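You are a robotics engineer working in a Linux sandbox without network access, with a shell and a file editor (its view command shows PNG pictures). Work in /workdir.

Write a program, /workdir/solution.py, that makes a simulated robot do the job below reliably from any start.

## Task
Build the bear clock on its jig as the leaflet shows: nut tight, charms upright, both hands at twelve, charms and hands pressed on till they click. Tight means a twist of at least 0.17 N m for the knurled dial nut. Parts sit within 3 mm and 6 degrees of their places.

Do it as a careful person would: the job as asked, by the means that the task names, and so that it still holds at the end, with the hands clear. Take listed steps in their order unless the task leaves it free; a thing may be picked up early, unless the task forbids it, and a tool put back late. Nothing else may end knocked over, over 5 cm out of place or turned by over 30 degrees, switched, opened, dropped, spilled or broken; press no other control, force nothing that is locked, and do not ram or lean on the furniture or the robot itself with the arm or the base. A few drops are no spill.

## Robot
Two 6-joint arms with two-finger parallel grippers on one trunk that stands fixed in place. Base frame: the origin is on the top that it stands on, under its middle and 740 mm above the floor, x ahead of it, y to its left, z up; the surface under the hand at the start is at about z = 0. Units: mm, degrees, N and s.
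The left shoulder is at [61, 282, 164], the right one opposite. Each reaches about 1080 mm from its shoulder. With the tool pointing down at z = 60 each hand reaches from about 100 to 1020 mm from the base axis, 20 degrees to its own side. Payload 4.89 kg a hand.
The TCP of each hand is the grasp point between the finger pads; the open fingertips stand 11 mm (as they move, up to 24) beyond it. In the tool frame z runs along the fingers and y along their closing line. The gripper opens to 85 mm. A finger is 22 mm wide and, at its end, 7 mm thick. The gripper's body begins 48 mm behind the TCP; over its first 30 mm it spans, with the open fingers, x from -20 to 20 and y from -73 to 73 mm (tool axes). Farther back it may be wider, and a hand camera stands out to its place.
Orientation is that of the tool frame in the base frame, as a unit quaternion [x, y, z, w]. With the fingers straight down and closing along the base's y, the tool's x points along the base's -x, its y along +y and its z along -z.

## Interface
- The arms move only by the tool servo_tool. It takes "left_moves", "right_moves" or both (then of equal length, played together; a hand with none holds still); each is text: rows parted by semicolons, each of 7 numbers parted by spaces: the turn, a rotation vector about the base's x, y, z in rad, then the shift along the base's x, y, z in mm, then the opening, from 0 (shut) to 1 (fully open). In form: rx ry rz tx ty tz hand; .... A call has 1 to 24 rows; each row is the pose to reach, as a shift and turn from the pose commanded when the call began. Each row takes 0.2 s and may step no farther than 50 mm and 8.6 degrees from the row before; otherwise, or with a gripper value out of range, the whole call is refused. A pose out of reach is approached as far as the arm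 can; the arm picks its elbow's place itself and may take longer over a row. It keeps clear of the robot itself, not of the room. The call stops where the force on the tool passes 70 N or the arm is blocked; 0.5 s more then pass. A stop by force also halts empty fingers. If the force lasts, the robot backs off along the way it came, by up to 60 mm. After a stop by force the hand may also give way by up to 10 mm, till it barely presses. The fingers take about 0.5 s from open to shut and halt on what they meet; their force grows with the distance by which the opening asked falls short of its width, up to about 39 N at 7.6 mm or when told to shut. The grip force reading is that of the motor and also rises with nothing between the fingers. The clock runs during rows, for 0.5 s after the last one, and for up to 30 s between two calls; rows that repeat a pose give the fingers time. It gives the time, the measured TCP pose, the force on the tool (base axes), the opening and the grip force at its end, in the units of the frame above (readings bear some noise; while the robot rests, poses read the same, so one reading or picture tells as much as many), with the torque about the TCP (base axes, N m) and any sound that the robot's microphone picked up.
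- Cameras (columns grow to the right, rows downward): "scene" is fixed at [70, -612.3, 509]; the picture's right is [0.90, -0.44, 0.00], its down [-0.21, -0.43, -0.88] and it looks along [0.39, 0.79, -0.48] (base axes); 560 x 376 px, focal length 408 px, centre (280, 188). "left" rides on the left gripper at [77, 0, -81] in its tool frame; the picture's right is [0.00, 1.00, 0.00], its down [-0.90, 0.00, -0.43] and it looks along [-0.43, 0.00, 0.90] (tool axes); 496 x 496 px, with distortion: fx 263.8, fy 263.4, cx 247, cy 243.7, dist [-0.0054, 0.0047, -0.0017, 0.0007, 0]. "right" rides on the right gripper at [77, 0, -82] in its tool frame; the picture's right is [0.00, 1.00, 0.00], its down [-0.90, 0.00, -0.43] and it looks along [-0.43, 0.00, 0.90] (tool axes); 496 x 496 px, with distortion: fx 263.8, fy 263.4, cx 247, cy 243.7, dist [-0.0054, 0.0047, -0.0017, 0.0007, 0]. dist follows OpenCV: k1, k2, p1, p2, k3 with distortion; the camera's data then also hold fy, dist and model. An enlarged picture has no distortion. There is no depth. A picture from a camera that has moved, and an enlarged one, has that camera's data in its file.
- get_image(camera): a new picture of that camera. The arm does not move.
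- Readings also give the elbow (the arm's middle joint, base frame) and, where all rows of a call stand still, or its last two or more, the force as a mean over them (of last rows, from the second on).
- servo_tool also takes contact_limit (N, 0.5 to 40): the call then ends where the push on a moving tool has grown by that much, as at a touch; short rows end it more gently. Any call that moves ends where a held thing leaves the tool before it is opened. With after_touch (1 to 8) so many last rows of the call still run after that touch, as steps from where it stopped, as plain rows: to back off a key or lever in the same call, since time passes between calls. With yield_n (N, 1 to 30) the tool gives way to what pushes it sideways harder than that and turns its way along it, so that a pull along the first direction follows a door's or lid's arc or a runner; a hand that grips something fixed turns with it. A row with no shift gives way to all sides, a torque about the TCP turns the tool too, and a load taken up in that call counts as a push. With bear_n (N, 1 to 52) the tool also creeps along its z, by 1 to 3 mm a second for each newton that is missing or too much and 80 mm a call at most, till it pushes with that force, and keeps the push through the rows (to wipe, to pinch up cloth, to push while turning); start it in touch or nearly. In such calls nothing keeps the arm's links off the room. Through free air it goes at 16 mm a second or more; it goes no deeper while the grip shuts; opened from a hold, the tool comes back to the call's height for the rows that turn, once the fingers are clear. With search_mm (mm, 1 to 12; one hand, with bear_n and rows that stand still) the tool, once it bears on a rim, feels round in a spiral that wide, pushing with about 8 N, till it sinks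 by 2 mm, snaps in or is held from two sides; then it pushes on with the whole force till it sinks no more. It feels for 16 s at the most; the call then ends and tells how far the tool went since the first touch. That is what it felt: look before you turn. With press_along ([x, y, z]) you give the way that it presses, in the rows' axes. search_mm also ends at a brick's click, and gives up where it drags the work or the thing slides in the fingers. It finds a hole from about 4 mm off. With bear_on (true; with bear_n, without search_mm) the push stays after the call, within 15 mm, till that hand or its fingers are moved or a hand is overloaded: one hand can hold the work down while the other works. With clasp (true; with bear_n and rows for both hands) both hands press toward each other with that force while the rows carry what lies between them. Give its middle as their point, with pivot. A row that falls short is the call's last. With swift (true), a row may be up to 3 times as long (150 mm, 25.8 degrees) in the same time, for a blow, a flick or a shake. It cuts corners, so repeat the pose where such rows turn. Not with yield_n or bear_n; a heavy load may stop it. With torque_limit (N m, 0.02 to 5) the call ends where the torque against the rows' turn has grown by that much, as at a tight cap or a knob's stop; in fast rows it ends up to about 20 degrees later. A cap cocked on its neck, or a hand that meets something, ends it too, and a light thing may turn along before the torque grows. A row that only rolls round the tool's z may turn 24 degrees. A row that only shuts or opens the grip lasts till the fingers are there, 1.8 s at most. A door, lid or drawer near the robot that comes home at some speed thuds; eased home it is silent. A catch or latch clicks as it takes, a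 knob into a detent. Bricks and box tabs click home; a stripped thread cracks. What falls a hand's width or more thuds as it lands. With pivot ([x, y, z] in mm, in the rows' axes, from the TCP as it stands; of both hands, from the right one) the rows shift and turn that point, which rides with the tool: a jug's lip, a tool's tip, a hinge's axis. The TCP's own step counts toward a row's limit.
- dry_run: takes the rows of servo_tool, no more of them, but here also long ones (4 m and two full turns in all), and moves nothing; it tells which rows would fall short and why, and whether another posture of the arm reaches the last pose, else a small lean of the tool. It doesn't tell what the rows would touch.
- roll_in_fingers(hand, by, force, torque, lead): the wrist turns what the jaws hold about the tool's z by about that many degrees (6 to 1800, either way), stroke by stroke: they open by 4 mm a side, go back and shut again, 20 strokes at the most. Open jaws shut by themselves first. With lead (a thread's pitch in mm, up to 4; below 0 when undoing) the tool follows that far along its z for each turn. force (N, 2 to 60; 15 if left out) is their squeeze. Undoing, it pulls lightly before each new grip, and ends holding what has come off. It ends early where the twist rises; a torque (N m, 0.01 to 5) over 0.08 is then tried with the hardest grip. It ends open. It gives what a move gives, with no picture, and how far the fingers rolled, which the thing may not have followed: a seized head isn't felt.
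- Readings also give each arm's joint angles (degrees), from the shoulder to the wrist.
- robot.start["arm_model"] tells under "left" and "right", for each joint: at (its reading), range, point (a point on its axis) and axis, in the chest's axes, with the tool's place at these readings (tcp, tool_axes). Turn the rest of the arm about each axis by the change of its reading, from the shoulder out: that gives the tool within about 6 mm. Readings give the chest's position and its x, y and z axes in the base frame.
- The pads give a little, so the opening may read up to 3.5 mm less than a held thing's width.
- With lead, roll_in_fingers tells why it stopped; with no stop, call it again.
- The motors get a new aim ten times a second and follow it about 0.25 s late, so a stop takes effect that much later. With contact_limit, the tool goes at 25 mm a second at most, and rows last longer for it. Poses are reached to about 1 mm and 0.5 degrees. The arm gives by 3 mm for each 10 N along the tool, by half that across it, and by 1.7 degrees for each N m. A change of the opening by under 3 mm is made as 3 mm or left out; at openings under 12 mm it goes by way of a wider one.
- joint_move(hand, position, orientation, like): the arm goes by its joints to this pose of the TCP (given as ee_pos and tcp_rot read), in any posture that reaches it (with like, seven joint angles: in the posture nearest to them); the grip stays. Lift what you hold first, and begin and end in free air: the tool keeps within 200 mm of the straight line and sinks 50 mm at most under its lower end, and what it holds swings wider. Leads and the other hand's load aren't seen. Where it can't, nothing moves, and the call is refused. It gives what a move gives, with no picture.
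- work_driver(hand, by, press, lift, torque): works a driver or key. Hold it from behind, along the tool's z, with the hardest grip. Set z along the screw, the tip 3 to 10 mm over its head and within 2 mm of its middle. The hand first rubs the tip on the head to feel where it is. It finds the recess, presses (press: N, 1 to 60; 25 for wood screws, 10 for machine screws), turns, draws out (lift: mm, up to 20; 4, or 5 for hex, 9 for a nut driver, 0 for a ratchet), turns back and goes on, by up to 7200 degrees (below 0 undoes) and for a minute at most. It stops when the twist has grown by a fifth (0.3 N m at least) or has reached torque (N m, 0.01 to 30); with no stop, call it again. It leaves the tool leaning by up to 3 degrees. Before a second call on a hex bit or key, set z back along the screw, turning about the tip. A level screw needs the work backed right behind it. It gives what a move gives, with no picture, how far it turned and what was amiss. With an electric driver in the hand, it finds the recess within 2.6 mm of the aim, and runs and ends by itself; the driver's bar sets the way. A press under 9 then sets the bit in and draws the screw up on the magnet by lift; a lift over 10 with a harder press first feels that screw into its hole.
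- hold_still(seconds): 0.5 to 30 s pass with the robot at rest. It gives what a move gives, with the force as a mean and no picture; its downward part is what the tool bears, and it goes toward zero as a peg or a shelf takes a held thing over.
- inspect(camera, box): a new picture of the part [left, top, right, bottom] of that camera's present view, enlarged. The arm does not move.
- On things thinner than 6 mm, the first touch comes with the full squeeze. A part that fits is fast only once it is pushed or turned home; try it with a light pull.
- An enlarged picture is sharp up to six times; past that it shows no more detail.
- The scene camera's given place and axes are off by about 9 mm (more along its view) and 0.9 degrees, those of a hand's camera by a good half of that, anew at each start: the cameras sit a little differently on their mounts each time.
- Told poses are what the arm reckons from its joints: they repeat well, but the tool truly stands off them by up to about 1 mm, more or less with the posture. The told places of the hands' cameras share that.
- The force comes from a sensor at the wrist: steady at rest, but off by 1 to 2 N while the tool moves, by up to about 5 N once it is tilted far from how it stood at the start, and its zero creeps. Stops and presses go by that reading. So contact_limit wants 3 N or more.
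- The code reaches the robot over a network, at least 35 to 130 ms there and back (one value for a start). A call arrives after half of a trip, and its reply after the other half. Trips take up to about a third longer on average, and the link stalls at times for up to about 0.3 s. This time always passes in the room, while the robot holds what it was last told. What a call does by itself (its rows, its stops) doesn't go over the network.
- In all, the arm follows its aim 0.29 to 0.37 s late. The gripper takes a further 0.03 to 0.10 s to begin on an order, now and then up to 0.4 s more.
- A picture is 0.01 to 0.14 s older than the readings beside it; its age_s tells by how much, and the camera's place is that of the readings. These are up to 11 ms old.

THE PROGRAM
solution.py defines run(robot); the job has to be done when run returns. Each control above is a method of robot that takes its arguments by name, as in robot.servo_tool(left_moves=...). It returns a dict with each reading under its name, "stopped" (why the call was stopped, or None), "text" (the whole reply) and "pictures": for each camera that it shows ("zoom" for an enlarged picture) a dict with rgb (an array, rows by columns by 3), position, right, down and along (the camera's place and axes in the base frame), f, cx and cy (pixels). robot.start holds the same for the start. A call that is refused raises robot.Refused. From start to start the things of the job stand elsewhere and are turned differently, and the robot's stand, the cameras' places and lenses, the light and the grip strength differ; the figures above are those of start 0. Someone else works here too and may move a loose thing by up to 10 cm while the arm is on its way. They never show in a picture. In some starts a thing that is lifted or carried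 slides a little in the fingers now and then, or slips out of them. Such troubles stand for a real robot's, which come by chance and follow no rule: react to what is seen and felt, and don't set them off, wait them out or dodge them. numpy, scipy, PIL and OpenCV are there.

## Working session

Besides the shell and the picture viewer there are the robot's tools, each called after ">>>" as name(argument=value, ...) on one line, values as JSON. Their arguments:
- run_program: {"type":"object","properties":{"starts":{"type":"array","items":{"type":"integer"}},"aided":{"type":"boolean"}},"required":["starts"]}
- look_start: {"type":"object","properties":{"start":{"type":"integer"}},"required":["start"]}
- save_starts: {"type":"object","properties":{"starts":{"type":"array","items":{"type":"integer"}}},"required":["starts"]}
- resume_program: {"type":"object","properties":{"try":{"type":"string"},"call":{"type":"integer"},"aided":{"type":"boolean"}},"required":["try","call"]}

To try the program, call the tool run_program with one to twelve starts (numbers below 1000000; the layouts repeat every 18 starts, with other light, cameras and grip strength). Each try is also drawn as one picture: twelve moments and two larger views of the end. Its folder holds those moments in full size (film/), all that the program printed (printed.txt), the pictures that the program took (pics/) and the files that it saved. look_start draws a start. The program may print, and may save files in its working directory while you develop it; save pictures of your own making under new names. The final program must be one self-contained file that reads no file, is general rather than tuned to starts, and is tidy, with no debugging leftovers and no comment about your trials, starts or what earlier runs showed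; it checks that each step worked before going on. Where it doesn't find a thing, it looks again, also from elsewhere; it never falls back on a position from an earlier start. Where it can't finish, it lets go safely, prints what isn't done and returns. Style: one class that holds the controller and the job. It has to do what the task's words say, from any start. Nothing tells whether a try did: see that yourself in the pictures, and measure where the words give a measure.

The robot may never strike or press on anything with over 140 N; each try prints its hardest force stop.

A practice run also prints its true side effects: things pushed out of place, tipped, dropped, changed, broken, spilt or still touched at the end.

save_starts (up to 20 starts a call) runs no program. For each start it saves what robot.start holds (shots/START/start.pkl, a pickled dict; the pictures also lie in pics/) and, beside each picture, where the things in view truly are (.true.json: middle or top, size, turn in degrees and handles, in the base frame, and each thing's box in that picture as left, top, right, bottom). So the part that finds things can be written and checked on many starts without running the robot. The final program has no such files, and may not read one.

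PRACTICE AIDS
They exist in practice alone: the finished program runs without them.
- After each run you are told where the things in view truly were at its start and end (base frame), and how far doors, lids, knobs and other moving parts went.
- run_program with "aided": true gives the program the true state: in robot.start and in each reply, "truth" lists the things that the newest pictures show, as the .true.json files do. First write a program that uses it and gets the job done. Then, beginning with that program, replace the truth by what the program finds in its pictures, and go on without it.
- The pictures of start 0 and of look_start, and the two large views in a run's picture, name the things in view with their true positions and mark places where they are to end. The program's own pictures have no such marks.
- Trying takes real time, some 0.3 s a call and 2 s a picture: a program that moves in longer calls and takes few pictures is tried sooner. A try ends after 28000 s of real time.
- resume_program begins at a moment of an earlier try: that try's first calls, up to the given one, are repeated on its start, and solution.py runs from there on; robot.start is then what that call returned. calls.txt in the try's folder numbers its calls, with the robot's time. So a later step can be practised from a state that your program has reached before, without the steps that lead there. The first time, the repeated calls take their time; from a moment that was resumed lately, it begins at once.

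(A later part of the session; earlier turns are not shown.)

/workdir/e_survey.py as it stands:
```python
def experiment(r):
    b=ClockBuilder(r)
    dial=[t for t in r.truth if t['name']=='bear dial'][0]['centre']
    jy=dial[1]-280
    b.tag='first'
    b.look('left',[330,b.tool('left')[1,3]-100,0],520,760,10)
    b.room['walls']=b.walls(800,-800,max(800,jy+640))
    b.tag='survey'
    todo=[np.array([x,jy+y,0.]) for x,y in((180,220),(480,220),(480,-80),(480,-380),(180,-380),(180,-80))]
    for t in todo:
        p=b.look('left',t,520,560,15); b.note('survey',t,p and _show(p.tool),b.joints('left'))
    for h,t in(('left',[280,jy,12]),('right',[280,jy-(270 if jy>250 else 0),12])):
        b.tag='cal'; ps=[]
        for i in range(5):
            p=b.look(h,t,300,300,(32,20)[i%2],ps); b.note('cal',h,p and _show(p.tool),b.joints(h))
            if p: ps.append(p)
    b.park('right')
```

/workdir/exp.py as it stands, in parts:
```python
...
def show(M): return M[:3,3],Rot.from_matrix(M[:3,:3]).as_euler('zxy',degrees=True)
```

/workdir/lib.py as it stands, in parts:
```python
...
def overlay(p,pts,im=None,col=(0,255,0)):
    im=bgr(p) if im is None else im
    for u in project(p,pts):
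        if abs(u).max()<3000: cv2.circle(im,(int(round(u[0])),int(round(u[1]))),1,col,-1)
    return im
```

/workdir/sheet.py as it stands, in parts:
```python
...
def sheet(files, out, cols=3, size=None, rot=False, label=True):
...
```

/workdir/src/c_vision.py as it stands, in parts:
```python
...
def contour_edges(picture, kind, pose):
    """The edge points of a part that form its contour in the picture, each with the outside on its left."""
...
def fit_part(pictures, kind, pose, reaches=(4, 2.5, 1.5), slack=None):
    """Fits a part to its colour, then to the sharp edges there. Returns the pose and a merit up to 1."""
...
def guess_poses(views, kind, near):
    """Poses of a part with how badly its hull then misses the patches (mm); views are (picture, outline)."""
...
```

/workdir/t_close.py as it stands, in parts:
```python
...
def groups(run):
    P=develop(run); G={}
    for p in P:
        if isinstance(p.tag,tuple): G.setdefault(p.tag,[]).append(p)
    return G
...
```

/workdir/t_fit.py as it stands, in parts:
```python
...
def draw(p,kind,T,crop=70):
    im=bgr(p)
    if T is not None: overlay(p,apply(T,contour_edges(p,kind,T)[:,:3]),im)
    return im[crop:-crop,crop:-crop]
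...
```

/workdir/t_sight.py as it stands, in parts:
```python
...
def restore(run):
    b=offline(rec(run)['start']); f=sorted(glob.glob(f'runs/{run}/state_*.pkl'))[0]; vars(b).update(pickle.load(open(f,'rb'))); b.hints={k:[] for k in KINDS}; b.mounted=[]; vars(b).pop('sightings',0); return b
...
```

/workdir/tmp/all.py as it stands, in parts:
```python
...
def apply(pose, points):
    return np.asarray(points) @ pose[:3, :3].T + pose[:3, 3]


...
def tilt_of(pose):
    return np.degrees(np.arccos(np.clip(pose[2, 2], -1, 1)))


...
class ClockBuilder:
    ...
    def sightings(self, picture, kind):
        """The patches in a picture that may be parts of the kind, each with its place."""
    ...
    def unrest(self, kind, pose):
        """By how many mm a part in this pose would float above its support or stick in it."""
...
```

```bash
cd /workdir && cat src/d_motion.py src/e_survey.py src/f_parts.py
```

```text
class ClockBuilder:
    """Controls the two arms and builds the clock."""

    def __init__(self, robot):
        self.robot = robot
        self.state = robot.start
        self.heard = ""
        self.random = np.random.default_rng(0)
        self.opening = {hand: FULL_OPENING for hand in SIDE}
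        self.load = {hand: np.zeros((0, 4)) for hand in SIDE}
        self.mount, self.lens, self.mount_error, self.overviews, self.tint = {}, {}, {}, {}, {}
        for hand in SIDE:
            shown = robot.start["pictures"][hand]
            self.mount[hand] = inverse(self.tool(hand)) @ camera_pose(shown)
            self.lens[hand] = shown["f"], np.array([shown["cx"], shown["cy"]])
            self.mount_error[hand] = np.eye(4)
            self.overviews[hand] = [shown["rgb"]]
        self.calibrated = set()
        self.room = {"table": [solid(np.eye(4), 3000, 3000, -100, 0)], "mast": MAST,
                     "clutter": [solid(np.eye(4), 3000, 3000, 0, 28)], "unexplored": unexplored(-3000, 3000),
                     "walls": walls(800, self.tool("right")[1, 3] - 300, self.tool("left")[1, 3] + 300)}
        self.main = "left"
        self.jig = self.rack = self.dial = self.block = None
        self.hints = {kind: [] for kind in KINDS}
        self.mounted = []
        self.done = []

    # ------------------------------------------------------------------------ readings

    def command(self, name, **arguments):
        reply = getattr(self.robot, name)(**arguments)
        if "left_ee_pos" in reply:
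            self.state = reply
        self.heard += str(reply.get("heard") or "") + " "
        return reply

    def tool(self, hand):
        pose = shift(*self.state[hand + "_ee_pos"])
        pose[:3, :3] = Rotation.from_quat(self.state[hand + "_tcp_rot"]).as_matrix()
        return pose

    def joints(self, hand):
        read = np.delete(np.array(self.state[hand + "_joint angles"], float), 2)
        solved = joints_for(hand, self.tool(hand))[0]
        return solved if np.abs(solved - read).max() < 5 else read

    def width(self, hand):
        return self.state[hand + "_gripper_width"]

    # ------------------------------------------------------------------------ keeping clear

    def obstacles(self, ignore=()):
        """The solids of the room, except the groups named in ignore."""
        return [body for name, group in self.room.items() if name not in ignore for body in group]

    def spheres(self, hand, joints, opening, load):
        tools, links = arm_at(hand, joints)
        local = np.vstack([gripper_spheres(opening), load])
        carried = local[:, :3] @ tools[:, :3, :3].transpose(0, 2, 1) + tools[:, None, :3, 3]
        return np.concatenate([links, carried], 1), np.r_[LINKS[:, 5], local[:, 3]]

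    def clearance(self, hand, joints, bodies, opening=None, load=None, other=PARKED):
        """For each row of joint angles, how far the arm stays from the bodies, itself and the other arm."""
        joints = np.reshape(joints, (-1, 6))
        result = np.full(len(joints), -np.inf)
        out = (UPPER_ARM * np.sin(np.radians(joints[:, 1])) + FOREARM * np.sin(np.radians(joints[:, 1:3].sum(1)))
               + WRIST * np.cos(np.radians(joints[:, 1:3].sum(1) - joints[:, 3])))
        valid = ((joints >= JOINT_LOW) & (joints <= JOINT_HIGH)).all(1) & (out > 60)
        if not valid.any():
            return result
        centres, radii = self.spheres(hand, joints[valid], self.width(hand) if opening is None else opening,
                                      self.load[hand] if load is None else load)
        gaps = [(distance_to(body, centres[:, WRIST_ON:]) - radii[WRIST_ON:]).min(1) for body in PEDESTALS]
        for body in bodies:
            near = distance_to(body, centres[:, len(LINKS) - 1]) < (np.inf if body.half[2] > 20 or len(self.load[hand]) > 30 else 260)
            gaps.append(np.full(len(centres), np.inf))
            gaps[-1][near] = (distance_to(body, centres[near]) - radii).min(1, initial=np.inf)
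        link = np.r_[LINKS[:, 6], np.full(len(radii) - len(LINKS), 4)]
        inner, outer = link <= 1, (link >= 2) & (radii > 7)
        pairs = np.linalg.norm(centres[:, inner, None] - centres[:, None, outer], axis=3) - radii[inner, None] - radii[outer]
        gaps.append(pairs[:, link[outer] - link[inner, None] >= 2].min(1) - SELF_MARGIN)
        others, other_radii = self.spheres(OTHER[hand], other, self.width(OTHER[hand]), self.load[OTHER[hand]])
        mine, theirs = radii > 7, other_radii > 7
        pairs = np.linalg.norm(centres[:, mine, None] - others[0, theirs], axis=3)
        gaps.append((pairs - radii[mine, None] - other_radii[theirs]).min((1, 2)) - SELF_MARGIN)
        result[valid] = np.min(gaps, 0)
        return result

    def route(self, hand, goal, ignore=()):
        """Postures from the present one to the goal, with clear joint-space lines between them."""
        start, bodies, other = self.joints(hand), self.obstacles(ignore), self.joints(OTHER[hand])
        ends = self.clearance(hand, [start, goal], bodies, other=other)
        known = {}

        def clear(a, b):
            key = a.tobytes() + b.tobytes()
            if key not in known:
                postures = np.linspace(a, b, 2 * steps_between(hand, a, b, 36, 8) + 1)
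                need = np.full(len(postures), 12.0)
                for end, gap in zip((start, goal), ends):
                    need = np.minimum(need, gap - 1 + np.abs(postures - end).max(1) / 2)
                known[key] = (self.clearance(hand, postures, bodies, other=other) >= need).all()
            return known[key]

        def displaced(posture, offset):
            return joints_for(hand, shift(*offset) @ arm_at(hand, posture)[0][0])[0]

        def detours():
            yield []
            for height in (30, 60, 100, 160, 240):
                over_start, over_goal = displaced(start, (0, 0, height)), displaced(goal, (0, 0, height))
                yield from ([over_goal], [over_start], [over_start, over_goal])
            for attempt in range(400):
                shares = self.random.uniform([0, 0.2, 0.75], [0.25, 0.8, 1])[self.random.random(3) < 0.7]
                yield [displaced(start + (goal - start) * share, self.random.normal([0, 0, 50], 40 + attempt / 3))
                       for share in shares]

        for stops in detours():
            path = [start, *stops, goal]
            if (self.clearance(hand, stops, bodies, other=other) > 0).all() and all(map(clear, path, path[1:])):
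                return path
        return None

    # ------------------------------------------------------------------------ moving

    def follow(self, hand, poses, **options):
        """Sends tool poses as rows. Returns why the arm stopped early, or None."""
        for first in range(0, len(poses), ROWS):
            now = self.tool(hand)
            rows = [[*rotation_between(now, pose), *(pose - now)[:3, 3], self.opening[hand] / FULL_OPENING]
                    for pose in poses[first:first + ROWS]]
            text = ";".join(" ".join("%.5f" % number for number in row) for row in rows)
            reply = self.command("servo_tool", **{hand + "_moves": text}, **options)
            if reply["stopped"]:
                return reply["stopped"]
            if apart(self.tool(hand), poses[first:first + ROWS][-1])[0] > 15:
                return "fell short"
        return None

    def slide(self, hand, goal, step=30.0, rest=0, **options):
        """Moves the tool along a straight line."""
        now = self.tool(hand)
        distance, angle = apart(now, goal)
        count = int(max(distance / step, angle / 6)) + 1
        poses = [between(now, goal, (row + 1) / count) for row in range(count)]
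        return self.follow(hand, poses + [goal] * rest, **options)

    def settle(self, hand, goal, tolerance=0.35):
        """Corrects the tool's pose till it is at the goal."""
        for _ in range(4):
            distance, angle = apart(self.tool(hand), goal)
            if distance < tolerance and angle < 0.4:
                break
            self.slide(hand, goal, rest=1)

    def set_opening(self, hand, opening):
        self.opening[hand] = min(opening, FULL_OPENING)
        self.follow(hand, [self.tool(hand)] * 2)

    def move_joints(self, hand, goal, ignore=(), pace=1.0):
        """Takes a clear way to a posture and tells whether the arm got there."""
        path = self.route(hand, goal, ignore)
        if path is None:
            self.note("no route", hand, goal)  #dev
            return False
        poses = []
        for a, b in zip(path, path[1:]):
            leg = list(arm_at(hand, np.linspace(a, b, steps_between(hand, a, b, 44 * pace, 7.6 * pace) + 1)[1:])[0])
            poses += leg + leg[-1:]
        stopped = self.follow(hand, poses)
        distance, angle = apart(self.tool(hand), poses[-1])
        if stopped or distance > 4 or angle > 2: self.note("MOVE FAILED", hand, stopped, distance, angle, self.state["text"][-400:])  #dev
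        return not stopped and distance < 4 and angle < 2

    def park(self, hand):
        if np.abs(self.joints(hand) - PARKED).max() > 3 and not self.move_joints(hand, PARKED):
            self.retreat(hand)
            if not self.move_joints(hand, PARKED):
                raise RuntimeError("the %s arm finds no way out of the work area" % hand)

    def travel(self, hand, goal, ignore=(), pace=1.0):
        """Takes the tool to a pose, with the other arm parked, and tells whether it got there."""
        self.park(OTHER[hand])
        return self.move_joints(hand, joints_for(hand, goal)[0], ignore, pace)

    def retreat(self, hand, distance=60.0, ignore=()):
        """Backs the tool off, straight up or along its own axis, whichever keeps it clearer."""
        now, bodies = self.tool(hand), self.obstacles(ignore)
        goals = [shift(z=distance) @ now, now @ shift(z=-distance), shift(z=distance / 2) @ now, now @ shift(z=-distance / 2)]
        gaps = self.clearance(hand, joints_for(hand, goals), bodies)
        self.slide(hand, goals[np.argmax(np.minimum(gaps, 5))], step=20)

    # ------------------------------------------------------------------------ looking

    def photograph(self, hand, target, span):
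        """A picture from the hand's camera, enlarged to a span (mm) round the target."""
        focal, centre = self.lens[hand]
        seen = apply(inverse(self.tool(hand) @ self.mount[hand] @ self.mount_error[hand]), target)
        half = int(np.clip(span / 2 / seen[2] * focal, 42, PICTURE / 2))
        left, top = np.clip(seen[:2] / seen[2] * focal + centre, half, PICTURE - half).astype(int) - half
        box = [int(left), int(top), int(left + 2 * half), int(top + 2 * half)]
        shown = self.command("inspect", camera=hand, box=box)["pictures"]["zoom"]
        picture = Record(hand=hand, rgb=np.asarray(shown["rgb"]), told=camera_pose(shown), focal=shown["f"],
                         centre=np.array([shown["cx"], shown["cy"]]) - 0.5, tool=self.tool(hand), opening=self.width(hand),
                         joints={name: self.joints(name) for name in SIDE})
        if hand not in self.tint or span > 500:
            self.overviews[hand].append(picture.rgb)
            self.tint[hand] = table_tint(self.overviews[hand])
        picture.camera = picture.told @ self.mount_error[hand]
        self.keep(picture, target)  #dev
        picture.colours = colours(picture.rgb, self.tint[hand])
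        picture.smooth = cv2.GaussianBlur(picture.rgb.astype(np.float32), (0, 0), 0.8)
        picture.robot = robot_mask(picture)
        return picture

    def viewpoints(self, hand, target, distance, span, slant, unlike=()):
        """Clear tool poses that see the target, the best first.

        The line of sight is wanted at the slant from the vertical, and away from the lines of
        the pictures in unlike.
        """
        mount = self.mount[hand] @ self.mount_error[hand]
        above_fingers = min(18.0, np.degrees(span / 2 / distance))
        sight = (mount @ turn("x", above_fingers))[:3, 2]
        level = np.degrees(np.arctan2(-sight[0], sight[2]))
        poses, costs = [], []
        for yaw, lean, stretch in product(range(-180, 180, 20), (-45, -32, -20, -8, 8, 20, 32, 45), (1.0, 1.3, 1.7)):
            pose = turn("z", yaw) @ turn("y", level - lean) @ DOWN
            line = pose[:3, :3] @ sight
            poses.append(shift(*(target - distance * stretch * line - pose[:3, :3] @ mount[:3, 3])) @ pose)
            angles = [np.degrees(np.arccos(min(1, line @ unit(target - other.camera[:3, 3])))) for other in unlike]
            costs.append(abs(abs(lean) - slant) / 15 + 5 * (stretch - 1) + max(0, 35 - min(angles, default=35)) / 5)
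        joints = joints_for(hand, poses)
        effort = np.abs(joints - self.joints(hand)).max(1) / 100 + np.abs(joints[:, 5]) / 200
        bodies = self.obstacles()
        tall = self.obstacles(("unexplored", "clutter", "movement")) + PEDESTALS
        for index in np.argsort(costs + effort)[:np.isfinite(effort).sum()]:
            if self.clearance(hand, joints[index], bodies)[0] < 12:
                continue
            ray = np.linspace(apply(poses[index], mount[:3, 3]), target + [0, 0, 15], 30)[:-2]
            links = np.vstack([arm_at(hand, joints[index])[1][0, :WRIST_ON], arm_at(OTHER[hand], PARKED)[1][0, :WRIST_ON]])
            if (np.linalg.norm(ray[:, None] - links, axis=2).min() > 75
                    and all(distance_to(body, ray).min() > 5 for body in tall)):
                yield poses[index]

    def look(self, hand, target, distance, span, slant=25, unlike=()):
        """Moves the hand to see the target and returns a picture, or None where it cannot."""
        target = np.array(target, float)
        for _, pose in zip(range(3), self.viewpoints(hand, target, distance, span, slant, unlike)):
            if self.travel(hand, pose):
                return self.photograph(hand, target, span)
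        return None

    def look_round(self, hand, target, distance, span, slants):
        """Pictures of the target from several sides."""
        pictures = []
        for slant in slants:
            pictures += filter(None, [self.look(hand, target, distance, span, slant, pictures)])
        return pictures

    # ------------------------------------------------------------------------ the survey

    def find_jig(self):
        """Looks along the bench till the jig is seen; the arm on its side becomes the main one."""
        pictures = []
        middle = self.tool("left")[1, 3] - 140
        for slant, across in product((10, 28), (0, -300, 300, -600, -900)):
            hand = "left" if middle + across > -100 else "right"
            pictures += self.look_round(hand, [330, middle + across, 0], 520, 760, [slant])
            merit, pose = max((search(group, pale_wood, JIG_PLAN, JIG_EDGES, BOARD_TOP, range(0, 90, 3), calibrate=True)
                               for group in (pictures[-1:], pictures)[:len(pictures)]), key=lambda found: found[0], default=(0, None))
            self.note("jig", merit)  #dev
            if merit > 0.8 and hand != ("left" if pose[1, 3] > 0 else "right"):
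                hand = OTHER[hand]
                pictures += self.look_round(hand, pose[:3, 3], 520, 760, [slant])
            if merit > 0.8:
                self.room["jig"] = jig_solids(pose)
                pose, close = self.calibrate(hand, pose, JIG_EDGES)
                if pose is not None:
                    turned = [pose @ turn("z", 90 * quarter) for quarter in range(4)]
                    self.jig = max(turned, key=lambda p: fit_pose(close, p, printed(FULL_WALL_EDGES), [1], FLAT, slack=[0.05] * 6)[1])
                    self.main, self.room["jig"] = hand, jig_solids(self.jig)
                    return
        raise RuntimeError("the jig is nowhere to be seen")

    def calibrate(self, hand, pose, edges, slack=None):
        """Finds how a hand's camera sits, from several views of one board.

        Returns the board's pose, or None if the views do not agree, and the pictures.
        """
        pictures = self.look_round(hand, pose[:3, 3] + [0, 0, BOARD_TOP], 300, 300, (32, 20, 32, 20, 32))
        pose, agreement, error = fit_pose(pictures, pose, printed(edges), [12, 12, 8, 5, 3, 2, 1, 1], FLAT, True, slack)
        self.note("calibrated", hand, agreement, _show(pose), error[:3, 3])  #dev
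        if agreement < 0.28 or len(pictures) < 3:
            return None, pictures
        self.calibrated.add(hand)
        self.mount_error[hand] = self.mount_error[hand] @ error
        for picture in pictures:
            picture.camera = picture.told @ self.mount_error[hand]
        return pose, pictures

    def overview(self, slant):
        """Pictures that cover the bench round the jig."""
        side, middle = SIDE[self.main], self.jig[1, 3]
        return [picture for x, y in ((180, 220), (490, 220), (490, -80), (490, -380), (180, -380), (180, -80))
                for picture in self.look_round(self.main, [x, middle + side * y, 0], 520, 560, [slant])]

    def find_dial(self, pictures):
        """The pose of the loose dial's face, or None."""
        found = [search(pictures, pale_wood, DIAL_PLAN, DIAL_EDGES, height, range(0, 360, 6), free=FREE) for height in (69, 40, 9)]
        merit, pose = max(found, key=lambda one: one[0])
        self.note("dial", [round(m, 2) for m, _ in found], _show(pose))  #dev
        return pose if merit > 1.0 else None

    def find_block(self, pictures):
        merit, pose = search(pictures, dark_wood, BLOCK_PLAN, BLOCK_EDGES, 60, range(0, 90, 5), [(self.jig, 130)])
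        self.note("block", merit, _show(pose))  #dev
        if merit > 0.95:
            self.block, self.room["block"] = pose, [solid(pose, 50, 50, 0, 60)]

    def survey(self):
        """Finds the jig and maps what stands round it."""
        self.find_jig()
        side, (x, y) = SIDE[self.main], self.jig[:2, 3]
        self.room["walls"] = walls(x + 495, y - 640, y + 640)
        pictures = self.overview(22)
        score, leaflet = match_plan(pictures, paper, LEAFLET_PLAN, 0, range(-130, -49, 2))
        self.note("leaflet", score, _show(leaflet))  #dev
        self.dial = self.find_dial(pictures)
        if self.dial is None:
            pictures += self.overview(8)
            self.dial = self.find_dial(pictures)
        if self.dial is None:
            raise RuntimeError("the dial is nowhere to be seen")
        self.room["dial"] = dial_solids(self.dial)
        self.room["block"] = [column(shift(*self.dial[:2, 3]), 75, 0, self.dial[2, 3] - 9)]
        self.find_block(pictures)
        merit, rack = search(pictures, pale_wood, RACK_PLAN, RACK_EDGES, RACK_TOP, range(0, 180, 3),
                             [(self.jig, 150), (self.dial, 130), (shift(x, y - side * 900), 350)])
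        self.note("rack", merit, _show(rack))  #dev
        if merit > 0.75:
            self.rack, self.room["rack"] = rack, [solid(rack, 112, 84, 0, RACK_TOP)]
        if score > 0.45:
            right, left = sorted((y - side * 650, y + side * 520))
            self.room["leaflet"] = leaflet_solids(leaflet)
            self.room["unexplored"] = unexplored(-3000, right) + unexplored(left, 3000)
        return pictures

    # ------------------------------------------------------------------------ finding parts

    def landing(self, picture, pixel):
        """Where a part seen at the pixel would lie, or None if the line of sight meets no place for one."""
        line = on_plane(picture, pixel, np.arange(min(280, picture.camera[2, 3]), -3, -2)[:, None])
        first = {name: min(np.argmax(np.r_[distance_to(body, line) < 0, True]) for body in group)
                 for name, group in self.room.items() if name not in ("clutter", "unexplored", "movement") and group}
        support = min(first, key=first.get)
        place = line[max(0, first[support] - 6)]
        taken = [pose[:3, 3] for _, pose in self.mounted]
        if support == "dial":
            taken += list(apply(self.dial, lifted(EARS * 1.05, 10)))
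        if (support in ("leaflet", "mast", "walls") or place[0] < -30 or any(np.linalg.norm((place - spot)[:2]) < 19 for spot in taken)
                or any(distance_to(body, place) < 0 for body in PEDESTALS + self.room["unexplored"][::3] * ("leaflet" in self.room))):
            return None
        return place

    def sightings(self, picture, kind):
        """The patches in a picture that may be parts of the kind, each with its place."""
        found, model = [], KINDS[kind]
        depth = np.linalg.norm(on_plane(picture, [PICTURE / 2] * 2, 10) - picture.camera[:3, 3])
        for outline in blobs(picture, kind, depth):
            middle, sides, _ = cv2.minAreaRect(outline)
            place = self.landing(picture, middle)
            if place is not None:
                sight = place - picture.camera[:3, 3]
                scale = sight @ picture.camera[:3, 2] / picture.focal
                area = cv2.contourArea(outline) * scale ** 2 * (unit(sight) @ picture.camera[:3, 2])
                if model.length[0] < max(sides) * scale < model.length[1] and model.area[0] < area < model.area[1]:
                    found.append(Record(place=place, outline=outline))
        return found

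    def gather_hints(self, pictures):
        """Notes where parts seem to lie."""
        for picture, kind in product(pictures, KINDS):
            for seen in self.sightings(picture, kind):
                known = [hint for hint in self.hints[kind] if np.linalg.norm((hint.place - seen.place)[:2]) < 25]
                if known:
                    known[0].votes += 1
                else:
                    self.hints[kind].append(Record(place=seen.place, votes=1))

    def unrest(self, kind, pose):
        """By how many mm a part in this pose would float above its support or stick in it."""
        holes = [apply(self.rack, [x, y, 7]) for x, y, _ in RACK_HOLES] if self.rack is not None else []
        if tilt_of(pose) < 12 and any(np.linalg.norm(hole - pose[:3, 3]) < 4 for hole in holes):
            return 0.0
        corners = apply(pose, KINDS[kind].hull)
        gap = min(distance_to(body, corners).min() for body in self.obstacles(("clutter", "unexplored", "movement", "walls", "mast")))
        return max(0.0, abs(gap) - 1.5)

    def recognise(self, kind, views, near):
        """The pose of the part whose patches the views show, and a merit up to 1."""
        pictures = [picture for picture, _ in views]
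        poses, misses = guess_poses(views, kind, near)
        misses += 0.15 * (1 - poses[:, 2, 2])
        likely = np.argsort(misses)[:80]
        likely = likely[np.argsort([misses[index] + 0.06 * self.unrest(kind, poses[index]) for index in likely])]
        tried, best = [], (None, 0.0)
        for guess in poses[likely]:
            if len(tried) < 10 and best[1] < 0.8 and all(apart(guess, other)[1] > 24 for other in tried):
                pose, merit = fit_part(pictures, kind, guess)
                merit -= 0.03 * self.unrest(kind, pose)
                tried.append(guess)
                best = max(best, (pose, merit), key=lambda found: found[1])
        self.tried = len(tried)  #dev
        return best
```

```bash
cd /workdir && cat lib.py dev.py t_fit.py t_close.py t_sight.py e_data.py build.py
```

```text
"offline access: from lib import * gives the program's names and loaders"
import sys,pickle,glob,json,time,os
sys.path.insert(0,'/workdir')
import build
exec(compile(build.source()+open('/workdir/dev.py').read(),'/workdir/tmp/all.py','exec'))
open('/workdir/tmp/all.py','w').write(build.source()+open('/workdir/dev.py').read())
from sheet import sheet
show=_show
def rec(run): return pickle.load(open(f'/workdir/runs/{run}/rec.pkl','rb'))
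def pics(run,R=None):
    R=R or rec(run); out=[]
    for p in R['pics']:
        p=Record(**p); p.rgb=cv2.imdecode(R['calls'][p.call-1-R['first']][2]['pictures']['zoom']['rgb'],1); out.append(p)
    return out
def bgr(p): return p.rgb[...,::-1].copy()
class Fake:
    class Refused(Exception): pass
    def __init__(s,start): s.start=start; s.n=0
def offline(start):
    b=ClockBuilder(Fake(start)); b.note=lambda *a:print(*a); return b
def truth(s):
    T={}
    for f in glob.glob(f'/workdir/shots/{s%18}/pics/*.true.json'):
        for t in json.load(open(f))['things']: T[(t['name'],tuple(t['centre']))]=t
    return list(T.values())
def develop(run,tints=None):
    R=rec(run); P=pics(run,R)
    tints={h:table_tint([R['start']['pictures'][h]['rgb']]+[p.rgb for p in P if p.hand==h][:8]) for h in SIDE}
    for p in P:
        if not hasattr(p,'joints'): p.joints={p.hand:joints_for(p.hand,p.tool)[0],OTHER[p.hand]:PARKED}
        p.colours=colours(p.rgb,getattr(p,'tint',tints[p.hand])); p.smooth=cv2.GaussianBlur(p.rgb.astype(np.float32),(0,0),0.8); p.robot=robot_mask(p)
    return P
def overlay(p,pts,im=None,col=(0,255,0)):
    im=bgr(p) if im is None else im
    for u in project(p,pts):
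        if abs(u).max()<3000: cv2.circle(im,(int(round(u[0])),int(round(u[1]))),1,col,-1)
    return im


# ---- development harness
import pickle as _pk, time as _tm, traceback as _tb, os as _os
np.set_printoptions(precision=2, suppress=True, linewidth=170)
class _Rec:
    def __init__(s, r):
        s.r = r; s.start = r.start; s.Refused = r.Refused; s.calls = []; s.n = FIRST_CALL; s.truth = r.start.get('truth')
    def __getattr__(s, name):
        def f(**k):
            s.n += 1
            try: rep = getattr(s.r, name)(**k)
            except s.Refused as e:
                s.calls.append((name, k, ('refused', str(e)))); raise
            lite = {a: b for a, b in rep.items() if a != 'pictures'}
            lite['pictures'] = {c: {a: (cv2.imencode('.png', np.asarray(b))[1] if a == 'rgb' else b) for a, b in p.items()} for c, p in (rep.get('pictures') or {}).items()}
            s.calls.append((name, k, lite)); return rep
        return f
def _note(self, *a):
    with open('log.txt', 'a') as f: print('%4d %6.1f' % (self.robot.n, self.state['clock']), *[round(float(x), 2) if isinstance(x, (float, np.floating)) else x for x in a], file=f)
def _keep(self, p, target):
    p.tint = self.tint[p.hand]; p.call = self.robot.n; p.target = target; p.tag = getattr(self, 'tag', '')
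    _PICS.append({k: v for k, v in vars(p).items() if k != 'rgb'})
def _snap(self, name):
    d = {k: v for k, v in vars(self).items() if k not in ('robot', 'state', 'overviews')}
    _pk.dump(d, open('state_%d.pkl' % self.robot.n, 'wb')); self.note('=====', name)
_PICS = []
FIRST_CALL = 0
ClockBuilder.note = _note; ClockBuilder.keep = _keep; ClockBuilder.snap = _snap
def _dump(r):
    st = {a: b for a, b in r.start.items()}
    _pk.dump(dict(start=st, calls=r.calls, pics=_PICS, first=FIRST_CALL), open('rec.pkl', 'wb'))
def _show(T): return '(%.1f %.1f %.1f yaw %.1f tilt %.1f)' % (*T[:3, 3], yaw_of(T), tilt_of(T))
def run(robot):
    r = _Rec(robot); t = _tm.process_time()
    try: experiment(r)
    except Exception:
        print(_tb.format_exc()[-900:])
    finally:
        _dump(r); print('cpu %.0f s' % (_tm.process_time() - t))
from t_close import *
from t_sight import restore,NM
def draw(p,kind,T,crop=70):
    im=bgr(p)
    if T is not None: overlay(p,apply(T,contour_edges(p,kind,T)[:,:3]),im)
    return im[crop:-crop,crop:-crop]
def work(run,kinds):
    b=restore(run); TT=truth(int(run.split('start')[1])); out=[]
    for (kind,at),ps in groups(run).items():
        if kind not in kinds: continue
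        at=np.array(at); views=[]; t=time.time()
        for p in ps:
            S=b.sightings(p,kind)
            if S: s=min(S,key=lambda s:np.linalg.norm(s.place-at)); views.append((p,s.outline)); near=s.place
        T,m=b.recognise(kind,views,near) if views else (None,0)
        tr=[x for x in TT if NM.get(x['name'],x['name'])==kind and np.linalg.norm(np.array(x['centre'])[:2]-at[:2])<28]
        out.append(dict(run=run,kind=kind,at=at,T=T,m=m,n=len(views),tried=getattr(b,'tried',0),t=time.time()-t,tr=tr[0] if tr else None,calls=[p.call for p in ps],ims=[cv2.resize(draw(p,kind,T),(180,180),interpolation=cv2.INTER_AREA) for p in ps]))
    return out
if __name__=='__main__':
    import multiprocessing as mp
    cv2.setNumThreads(1)
    kinds=sys.argv[1].split(',') if len(sys.argv)>1 else list(KINDS)
    with mp.Pool(2) as pool: R=sum(pool.starmap(work,[(r,kinds) for r in RUNS]),[])
    pickle.dump(R,open('tmp/fits_%s.pkl'%('all' if len(sys.argv)<2 else kinds[0]),'wb')); bad=[]
    for k in kinds:
        o=[]
        for r in R:
            if r['kind']!=k: continue
            tl=tilt_of(r['T']) if r['T'] is not None else -1
            want=r['tr']['tilt'] if r['tr'] else None
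            wrong=want is not None and abs(tl-want)>6
            o.append('%.2f%s%s'%(r['m'],'' if want is not None else '?','!(%d/%d)'%(tl,want) if wrong else ''))
            if wrong or r['m']<0.45: bad+=(r['ims']+r['ims'])[:2]
        print(k,'%.1fs'%np.mean([r['t'] for r in R if r['kind']==k]),' '.join(o))
    if bad: sheet(bad[:48],'tmp/a.png',8)
from lib import *
RUNS=[f'019_start{s}' for s in (36,39,40,43,44,49,53)]
def groups(run):
    P=develop(run); G={}
    for p in P:
        if isinstance(p.tag,tuple): G.setdefault(p.tag,[]).append(p)
    return G
if __name__=='__main__':
    kind=sys.argv[1]; ims=[]
    for run in RUNS:
        for tag,ps in groups(run).items():
            if tag[0]==kind:
                for p in ps:
                    im=bgr(p); d=np.linalg.norm(np.array(tag[1])-p.camera[:3,3])
                    for o in blobs(p,kind,d): cv2.polylines(im,[o.astype(np.int32)],True,(0,255,0),2)
                    ims.append(im[70:-70,70:-70])
    sheet(ims[:int(sys.argv[2])],'tmp/a.png',12,130)
from lib import *
import re
def restore(run):
    b=offline(rec(run)['start']); f=sorted(glob.glob(f'runs/{run}/state_*.pkl'))[0]; vars(b).update(pickle.load(open(f,'rb'))); b.hints={k:[] for k in KINDS}; b.mounted=[]; vars(b).pop('sightings',0); return b
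NM={'pegged bear':'bear','pegged heart':'heart','pegged star':'star','knurled dial nut':'nut','clock movement':'movement'}
if __name__=='__main__':
  for s in (18,19,21,22,24,25,26,27,28,31,34,35):
    run=f'018_start{s}'; b=restore(run); P=develop(run)
    for p in P: p.camera=p.told@b.mount_error['left']
    t=time.time(); b.gather_hints(P[6:]); T=truth(s); o=''
    for k,H in b.hints.items():
        tt=[np.array(x['centre']) for x in T if NM.get(x['name'],x['name'])==k]
        miss=[x for x in tt if not any(np.linalg.norm((h.place-x)[:2])<25 for h in H)]
        extra=[h for h in H if not any(np.linalg.norm((h.place-x)[:2])<25 for x in tt)]
        want=4 if k in('bear','heart','star') else 1
        if miss or len(H)!=want: o+=' %s %d'%(k,len(H))+''.join(' MISS(%d,%d)'%tuple(x[:2]) for x in miss)+''.join(' +(%d,%d,%d)v%d'%(*h.place,h.votes) for h in extra)+';'
    print(s,'%.1fs'%(time.time()-t),o)
def experiment(r):
    b=ClockBuilder(r); b.tag='survey'
    P=b.survey(); b.gather_hints(P); b.snap('surveyed')
    T=[(k,h.place) for k in KINDS for h in b.hints[k]]
    at=b.tool('left')[:3,3]
    b.room['movement']=[column(shift(*h.place[:2]),50,0,56) for h in b.hints['movement']]
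    while T:
        T.sort(key=lambda t:np.linalg.norm(t[1]-at)); name,at=T.pop(0); ps=[]
        for k in range(2):
            b.tag=(name,tuple(at))
            p=b.look('left',at,200,KINDS[name].length[1]+45,32,ps)
            if p is None: b.note('no view',name,at); continue
            ps.append(p)
            if k==0: b.tag='wide'; b.photograph('left',at,260)
"""build.py [experiment.py] -> dev solution.py ; build.py final -> clean solution.py"""
import sys,glob,re
def source(): return ''.join(open(f).read() for f in sorted(glob.glob('/workdir/src/*.py')))
if __name__=='__main__':
    s=source()
    if sys.argv[1]=='final': s=''.join(l for l in s.splitlines(True) if not l.rstrip().endswith('#dev'))
    else: s+=open('/workdir/dev.py').read()+'\n'+open(sys.argv[1]).read()
    open('/workdir/solution.py','w').write(s); compile(s,'solution.py','exec'); print(len(s.splitlines()),'lines')
```

```bash
cd /workdir && export OMP_NUM_THREADS=1 && time python3 t_fit.py
```

```text
movement nans 
nut 0.9s 0.00 0.59 0.00 0.00 0.73 0.00 0.00
bear 0.9s 0.82 0.23!(31/0) 0.23!(35/0) 0.27!(157/0) 0.11!(20/0) 0.68 0.00? 0.53 0.47!(177/0) 0.40!(138/0) 0.16!(32/0) 0.00? 0.17? 0.29!(163/0) 0.28!(6/0) 0.24? 0.84 0.64!(179/0) 0.86 0.53 0.77 0.19? 0.00? 0.86 0.58 0.55 0.86 0.86 0.33!(157/0) 0.83
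heart 0.9s 0.31!(32/0) 0.41!(19/0) 0.02!(26/0) 0.32!(41/0) 0.33!(41/0) 0.42!(143/39) 0.45!(57/47) 0.47!(12/0) 0.81 0.85? 0.62? 0.86 0.17!(35/0) 0.23!(34/0) 0.26? 0.08? 0.43 0.24!(29/0) 0.28!(39/0) 0.51!(129/45) 0.65 0.31!(35/0) 0.52 0.31!(39/0) 0.47 0.12!(27/0) 0.57!(152/31)
star 0.9s 0.78 0.46 0.42 0.79 0.76 0.46 0.75 0.71!(147/32) 0.73? 0.41 0.81 0.72!(147/32) 0.43? 0.81 0.43 0.76? 0.47 0.63 0.53 0.77 0.75 0.52 0.43 0.80 0.59 0.55 0.79 0.47
hour hand 0.8s 0.03!(133/0) 0.92 0.95 0.27!(111/0) 0.32!(171/0) 0.29!(17/0)
minute hand 0.7s 0.42? 0.45? 0.86 0.54 0.33? 0.88? 0.86?
numpy/_core/fromnumeric.py:3860: RuntimeWarning: Mean of empty slice.
  return _methods._mean(a, axis=axis, dtype=dtype,
numpy/_core/_methods.py:144: RuntimeWarning: invalid value encountered in scalar divide
  ret = ret.dtype.type(ret / rcount)

real	0m58.776s
user	1m40.728s
sys	0m2.477s
```

View /workdir/tmp/a.png

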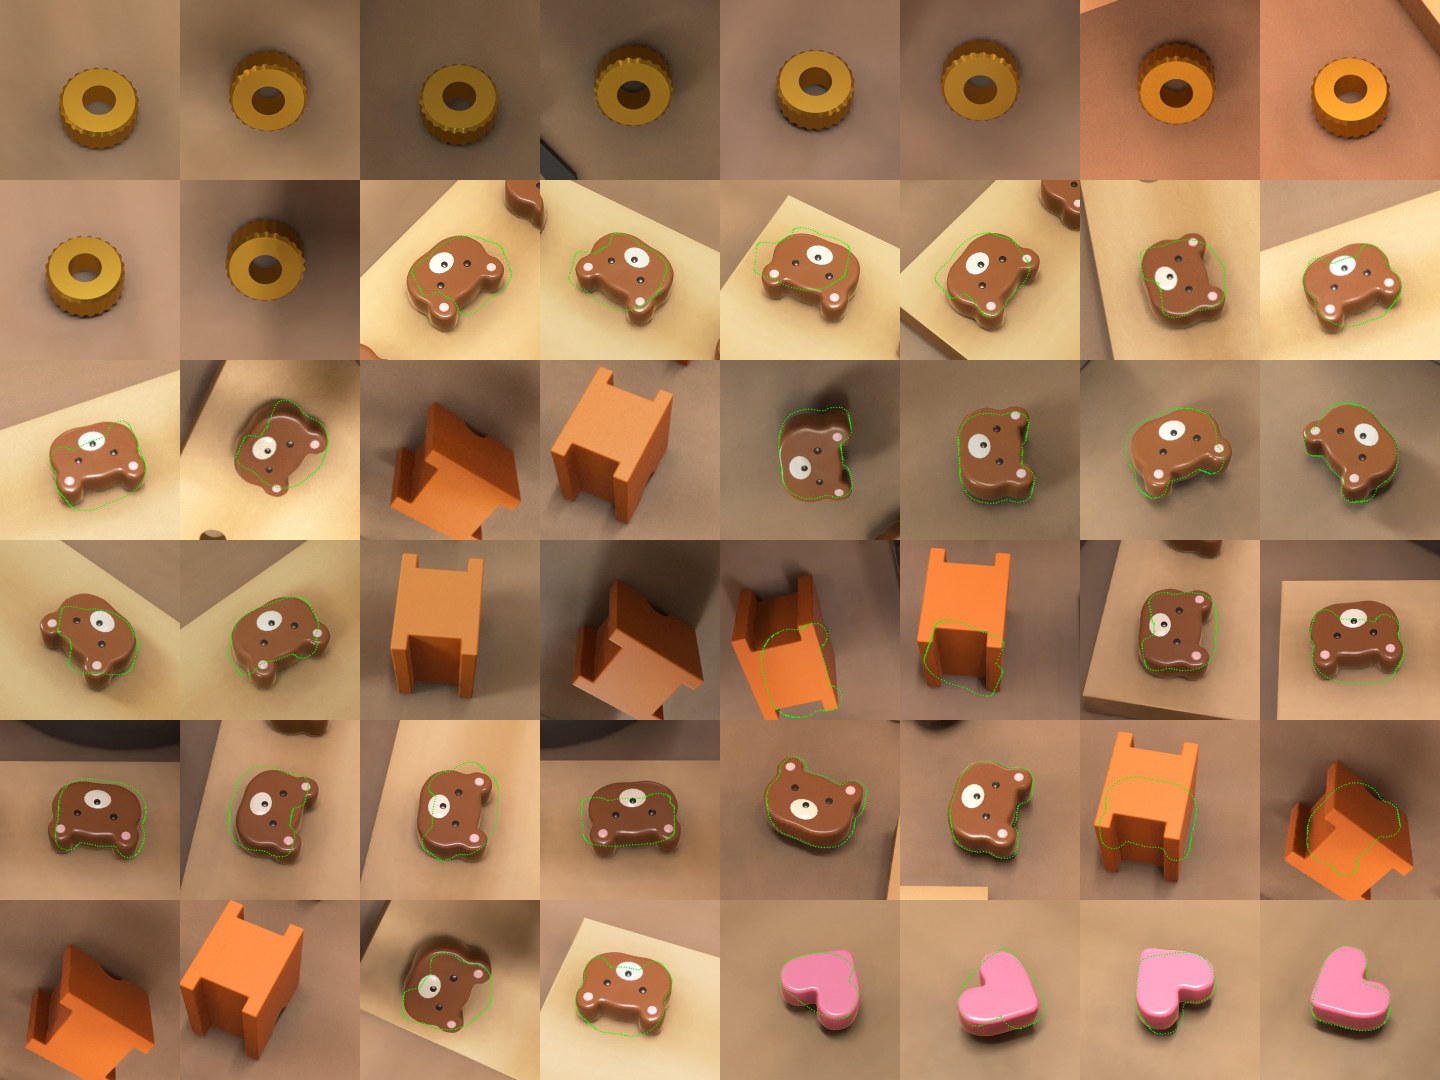

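```bash
cd /workdir && export OMP_NUM_THREADS=1 && cat > t_dbg.py <<'E'
from t_fit import *
run=sys.argv[1]; b=restore(run); ims=[]
for (kind,at),ps in groups(run).items():
    if kind not in sys.argv[2].split(','): continue
    at=np.array(at); views=[]
    for p in ps:
        S=b.sightings(p,kind)
        if S: s=min(S,key=lambda s:np.linalg.norm(s.place-at)); views.append((p,s.outline)); near=s.place
    if not views: continue
    poses,miss=guess_poses(views,kind,near); o=np.argsort(miss)[:5]; up=np.where(poses[:,2,2]>0.99)[0]; u=up[np.argmin(miss[up])]
    print(kind,at,near,[(round(miss[i],2),int(tilt_of(poses[i])),round(poses[i][2,3],1)) for i in o],'upright',round(miss[u],2),show(poses[u]))
    T,m=fit_part(ps,kind,poses[u]); print('   fit',show(T),m,b.unrest(kind,T))
    for p,ol in views:
        im=bgr(p); cv2.polylines(im,[ol.astype(np.int32)],True,(255,0,0),1); overlay(p,apply(poses[u],contour_edges(p,kind,poses[u])[:,:3]),im,(0,255,255)); ims.append(im[70:-70,70:-70]); ims.append(draw(p,kind,T))
sheet(ims[:24],'tmp/a.png',6,240)
E
python3 t_dbg.py 019_start36 nut,bear,heart
```

```text
bear [316.61  97.28  10.  ] [315.61  93.87  11.76] [(np.float64(0.91), 45, np.float64(2.3)), (np.float64(0.93), 46, np.float64(3.9)), (np.float64(0.95), 46, np.float64(2.5)), (np.float64(0.95), 46, np.float64(4.2)), (np.float64(1.01), 140, np.float64(20.3))] upright 2.67 (315.8 98.7 -0.6 yaw -168.0 tilt 0.0)
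   fit (314.4 96.0 -14.4 yaw -167.9 tilt 15.5) 0.14374357601627707 14.13267197638519
heart [138.8 160.6  10. ] [139.25 161.69  11.91] [(np.float64(0.61), 14, np.float64(2.5)), (np.float64(0.62), 165, np.float64(25.9)), (np.float64(0.7), 15, np.float64(2.5)), (np.float64(0.76), 31, np.float64(3.8)), (np.float64(0.81), 31, np.float64(3.9))] upright 1.02 (140.0 166.0 1.9 yaw -168.0 tilt 0.0)
   fit (130.5 176.5 -6.3 yaw -165.3 tilt 14.1) 0.06125448779626326 5.729936533368992
heart [174.48 -55.74  10.  ] [174.05 -53.93  11.89] [(np.float64(0.64), 15, np.float64(2.5)), (np.float64(0.7), 164, np.float64(25.7)), (np.float64(0.71), 15, np.float64(1.9)), (np.float64(0.72), 164, np.float64(25.2)), (np.float64(0.76), 31, np.float64(4.5))] upright 1.1 (172.6 -57.7 1.7 yaw -36.0 tilt 0.0)
   fit (172.3 -52.4 -7.9 yaw -28.6 tilt 13.8) 0.2301255230125523 7.269769194806322
bear [254.01 -45.63  22.  ] [255.83 -46.11  23.76] [(np.float64(0.95), 31, np.float64(8.8)), (np.float64(1.01), 31, np.float64(8.5)), (np.float64(1.02), 31, np.float64(10.1)), (np.float64(1.04), 31, np.float64(9.2)), (np.float64(1.04), 31, np.float64(10.1))] upright 1.58 (253.3 -45.9 8.3 yaw -108.0 tilt 0.0)
   fit (253.7 -46.3 7.0 yaw -107.1 tilt 0.3) 0.810880829015544 0.0
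bear [ 245.35 -101.59   22.  ] [ 245.43 -102.19   23.49] [(np.float64(0.93), 31, np.float64(8.3)), (np.float64(0.96), 30, np.float64(10.3)), (np.float64(0.97), 30, np.float64(8.5)), (np.float64(1.03), 30, np.float64(10.1)), (np.float64(1.06), 15, np.float64(8.1))] upright 1.53 (243.4 -101.0 8.1 yaw -96.0 tilt 0.0)
   fit (235.1 -83.6 3.1 yaw -97.0 tilt 11.2) 0.030423073570963015 2.495060103420763
nut [496.88 -40.57  10.  ] [497.22 -41.59  11.39] [(np.float64(1.06), 30, np.float64(4.0)), (np.float64(1.06), 31, np.float64(4.0)), (np.float64(1.14), 31, np.float64(4.0)), (np.float64(1.18), 31, np.float64(4.0)), (np.float64(1.21), 90, np.float64(8.2))] upright 1.63 (498.4 -43.1 3.3 yaw 0.0 tilt 0.0)
   fit (497.5 -42.6 2.0 yaw -0.1 tilt 1.7) 0.44655581947743467 0.5381710399705142
heart [505.1  159.35  10.  ] [502.72 156.74  11.01] [(np.float64(0.62), 165, np.float64(26.7)), (np.float64(0.62), 14, np.float64(3.4)), (np.float64(0.7), 15, np.float64(3.2)), (np.float64(0.82), 165, np.float64(26.8)), (np.float64(0.82), 14, np.float64(3.5))] upright 1.06 (506.6 159.8 2.7 yaw 96.0 tilt 0.0)
   fit (506.6 140.5 -10.9 yaw 95.7 tilt 13.9) 0.05635012363900944 10.247715548357405
heart [548.97 236.76  10.  ] [548.37 242.05  11.14] [(np.float64(0.61), 31, np.float64(4.2)), (np.float64(0.67), 15, np.float64(3.4)), (np.float64(0.72), 31, np.float64(5.0)), (np.float64(0.74), 31, np.float64(5.3)), (np.float64(0.74), 31, np.float64(3.1))] upright 0.94 (545.4 239.1 2.8 yaw 0.0 tilt 0.0)
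   fit (559.2 240.6 -2.4 yaw 1.7 tilt 1.3) 0.05695016103019881 0.9478722556054677
```

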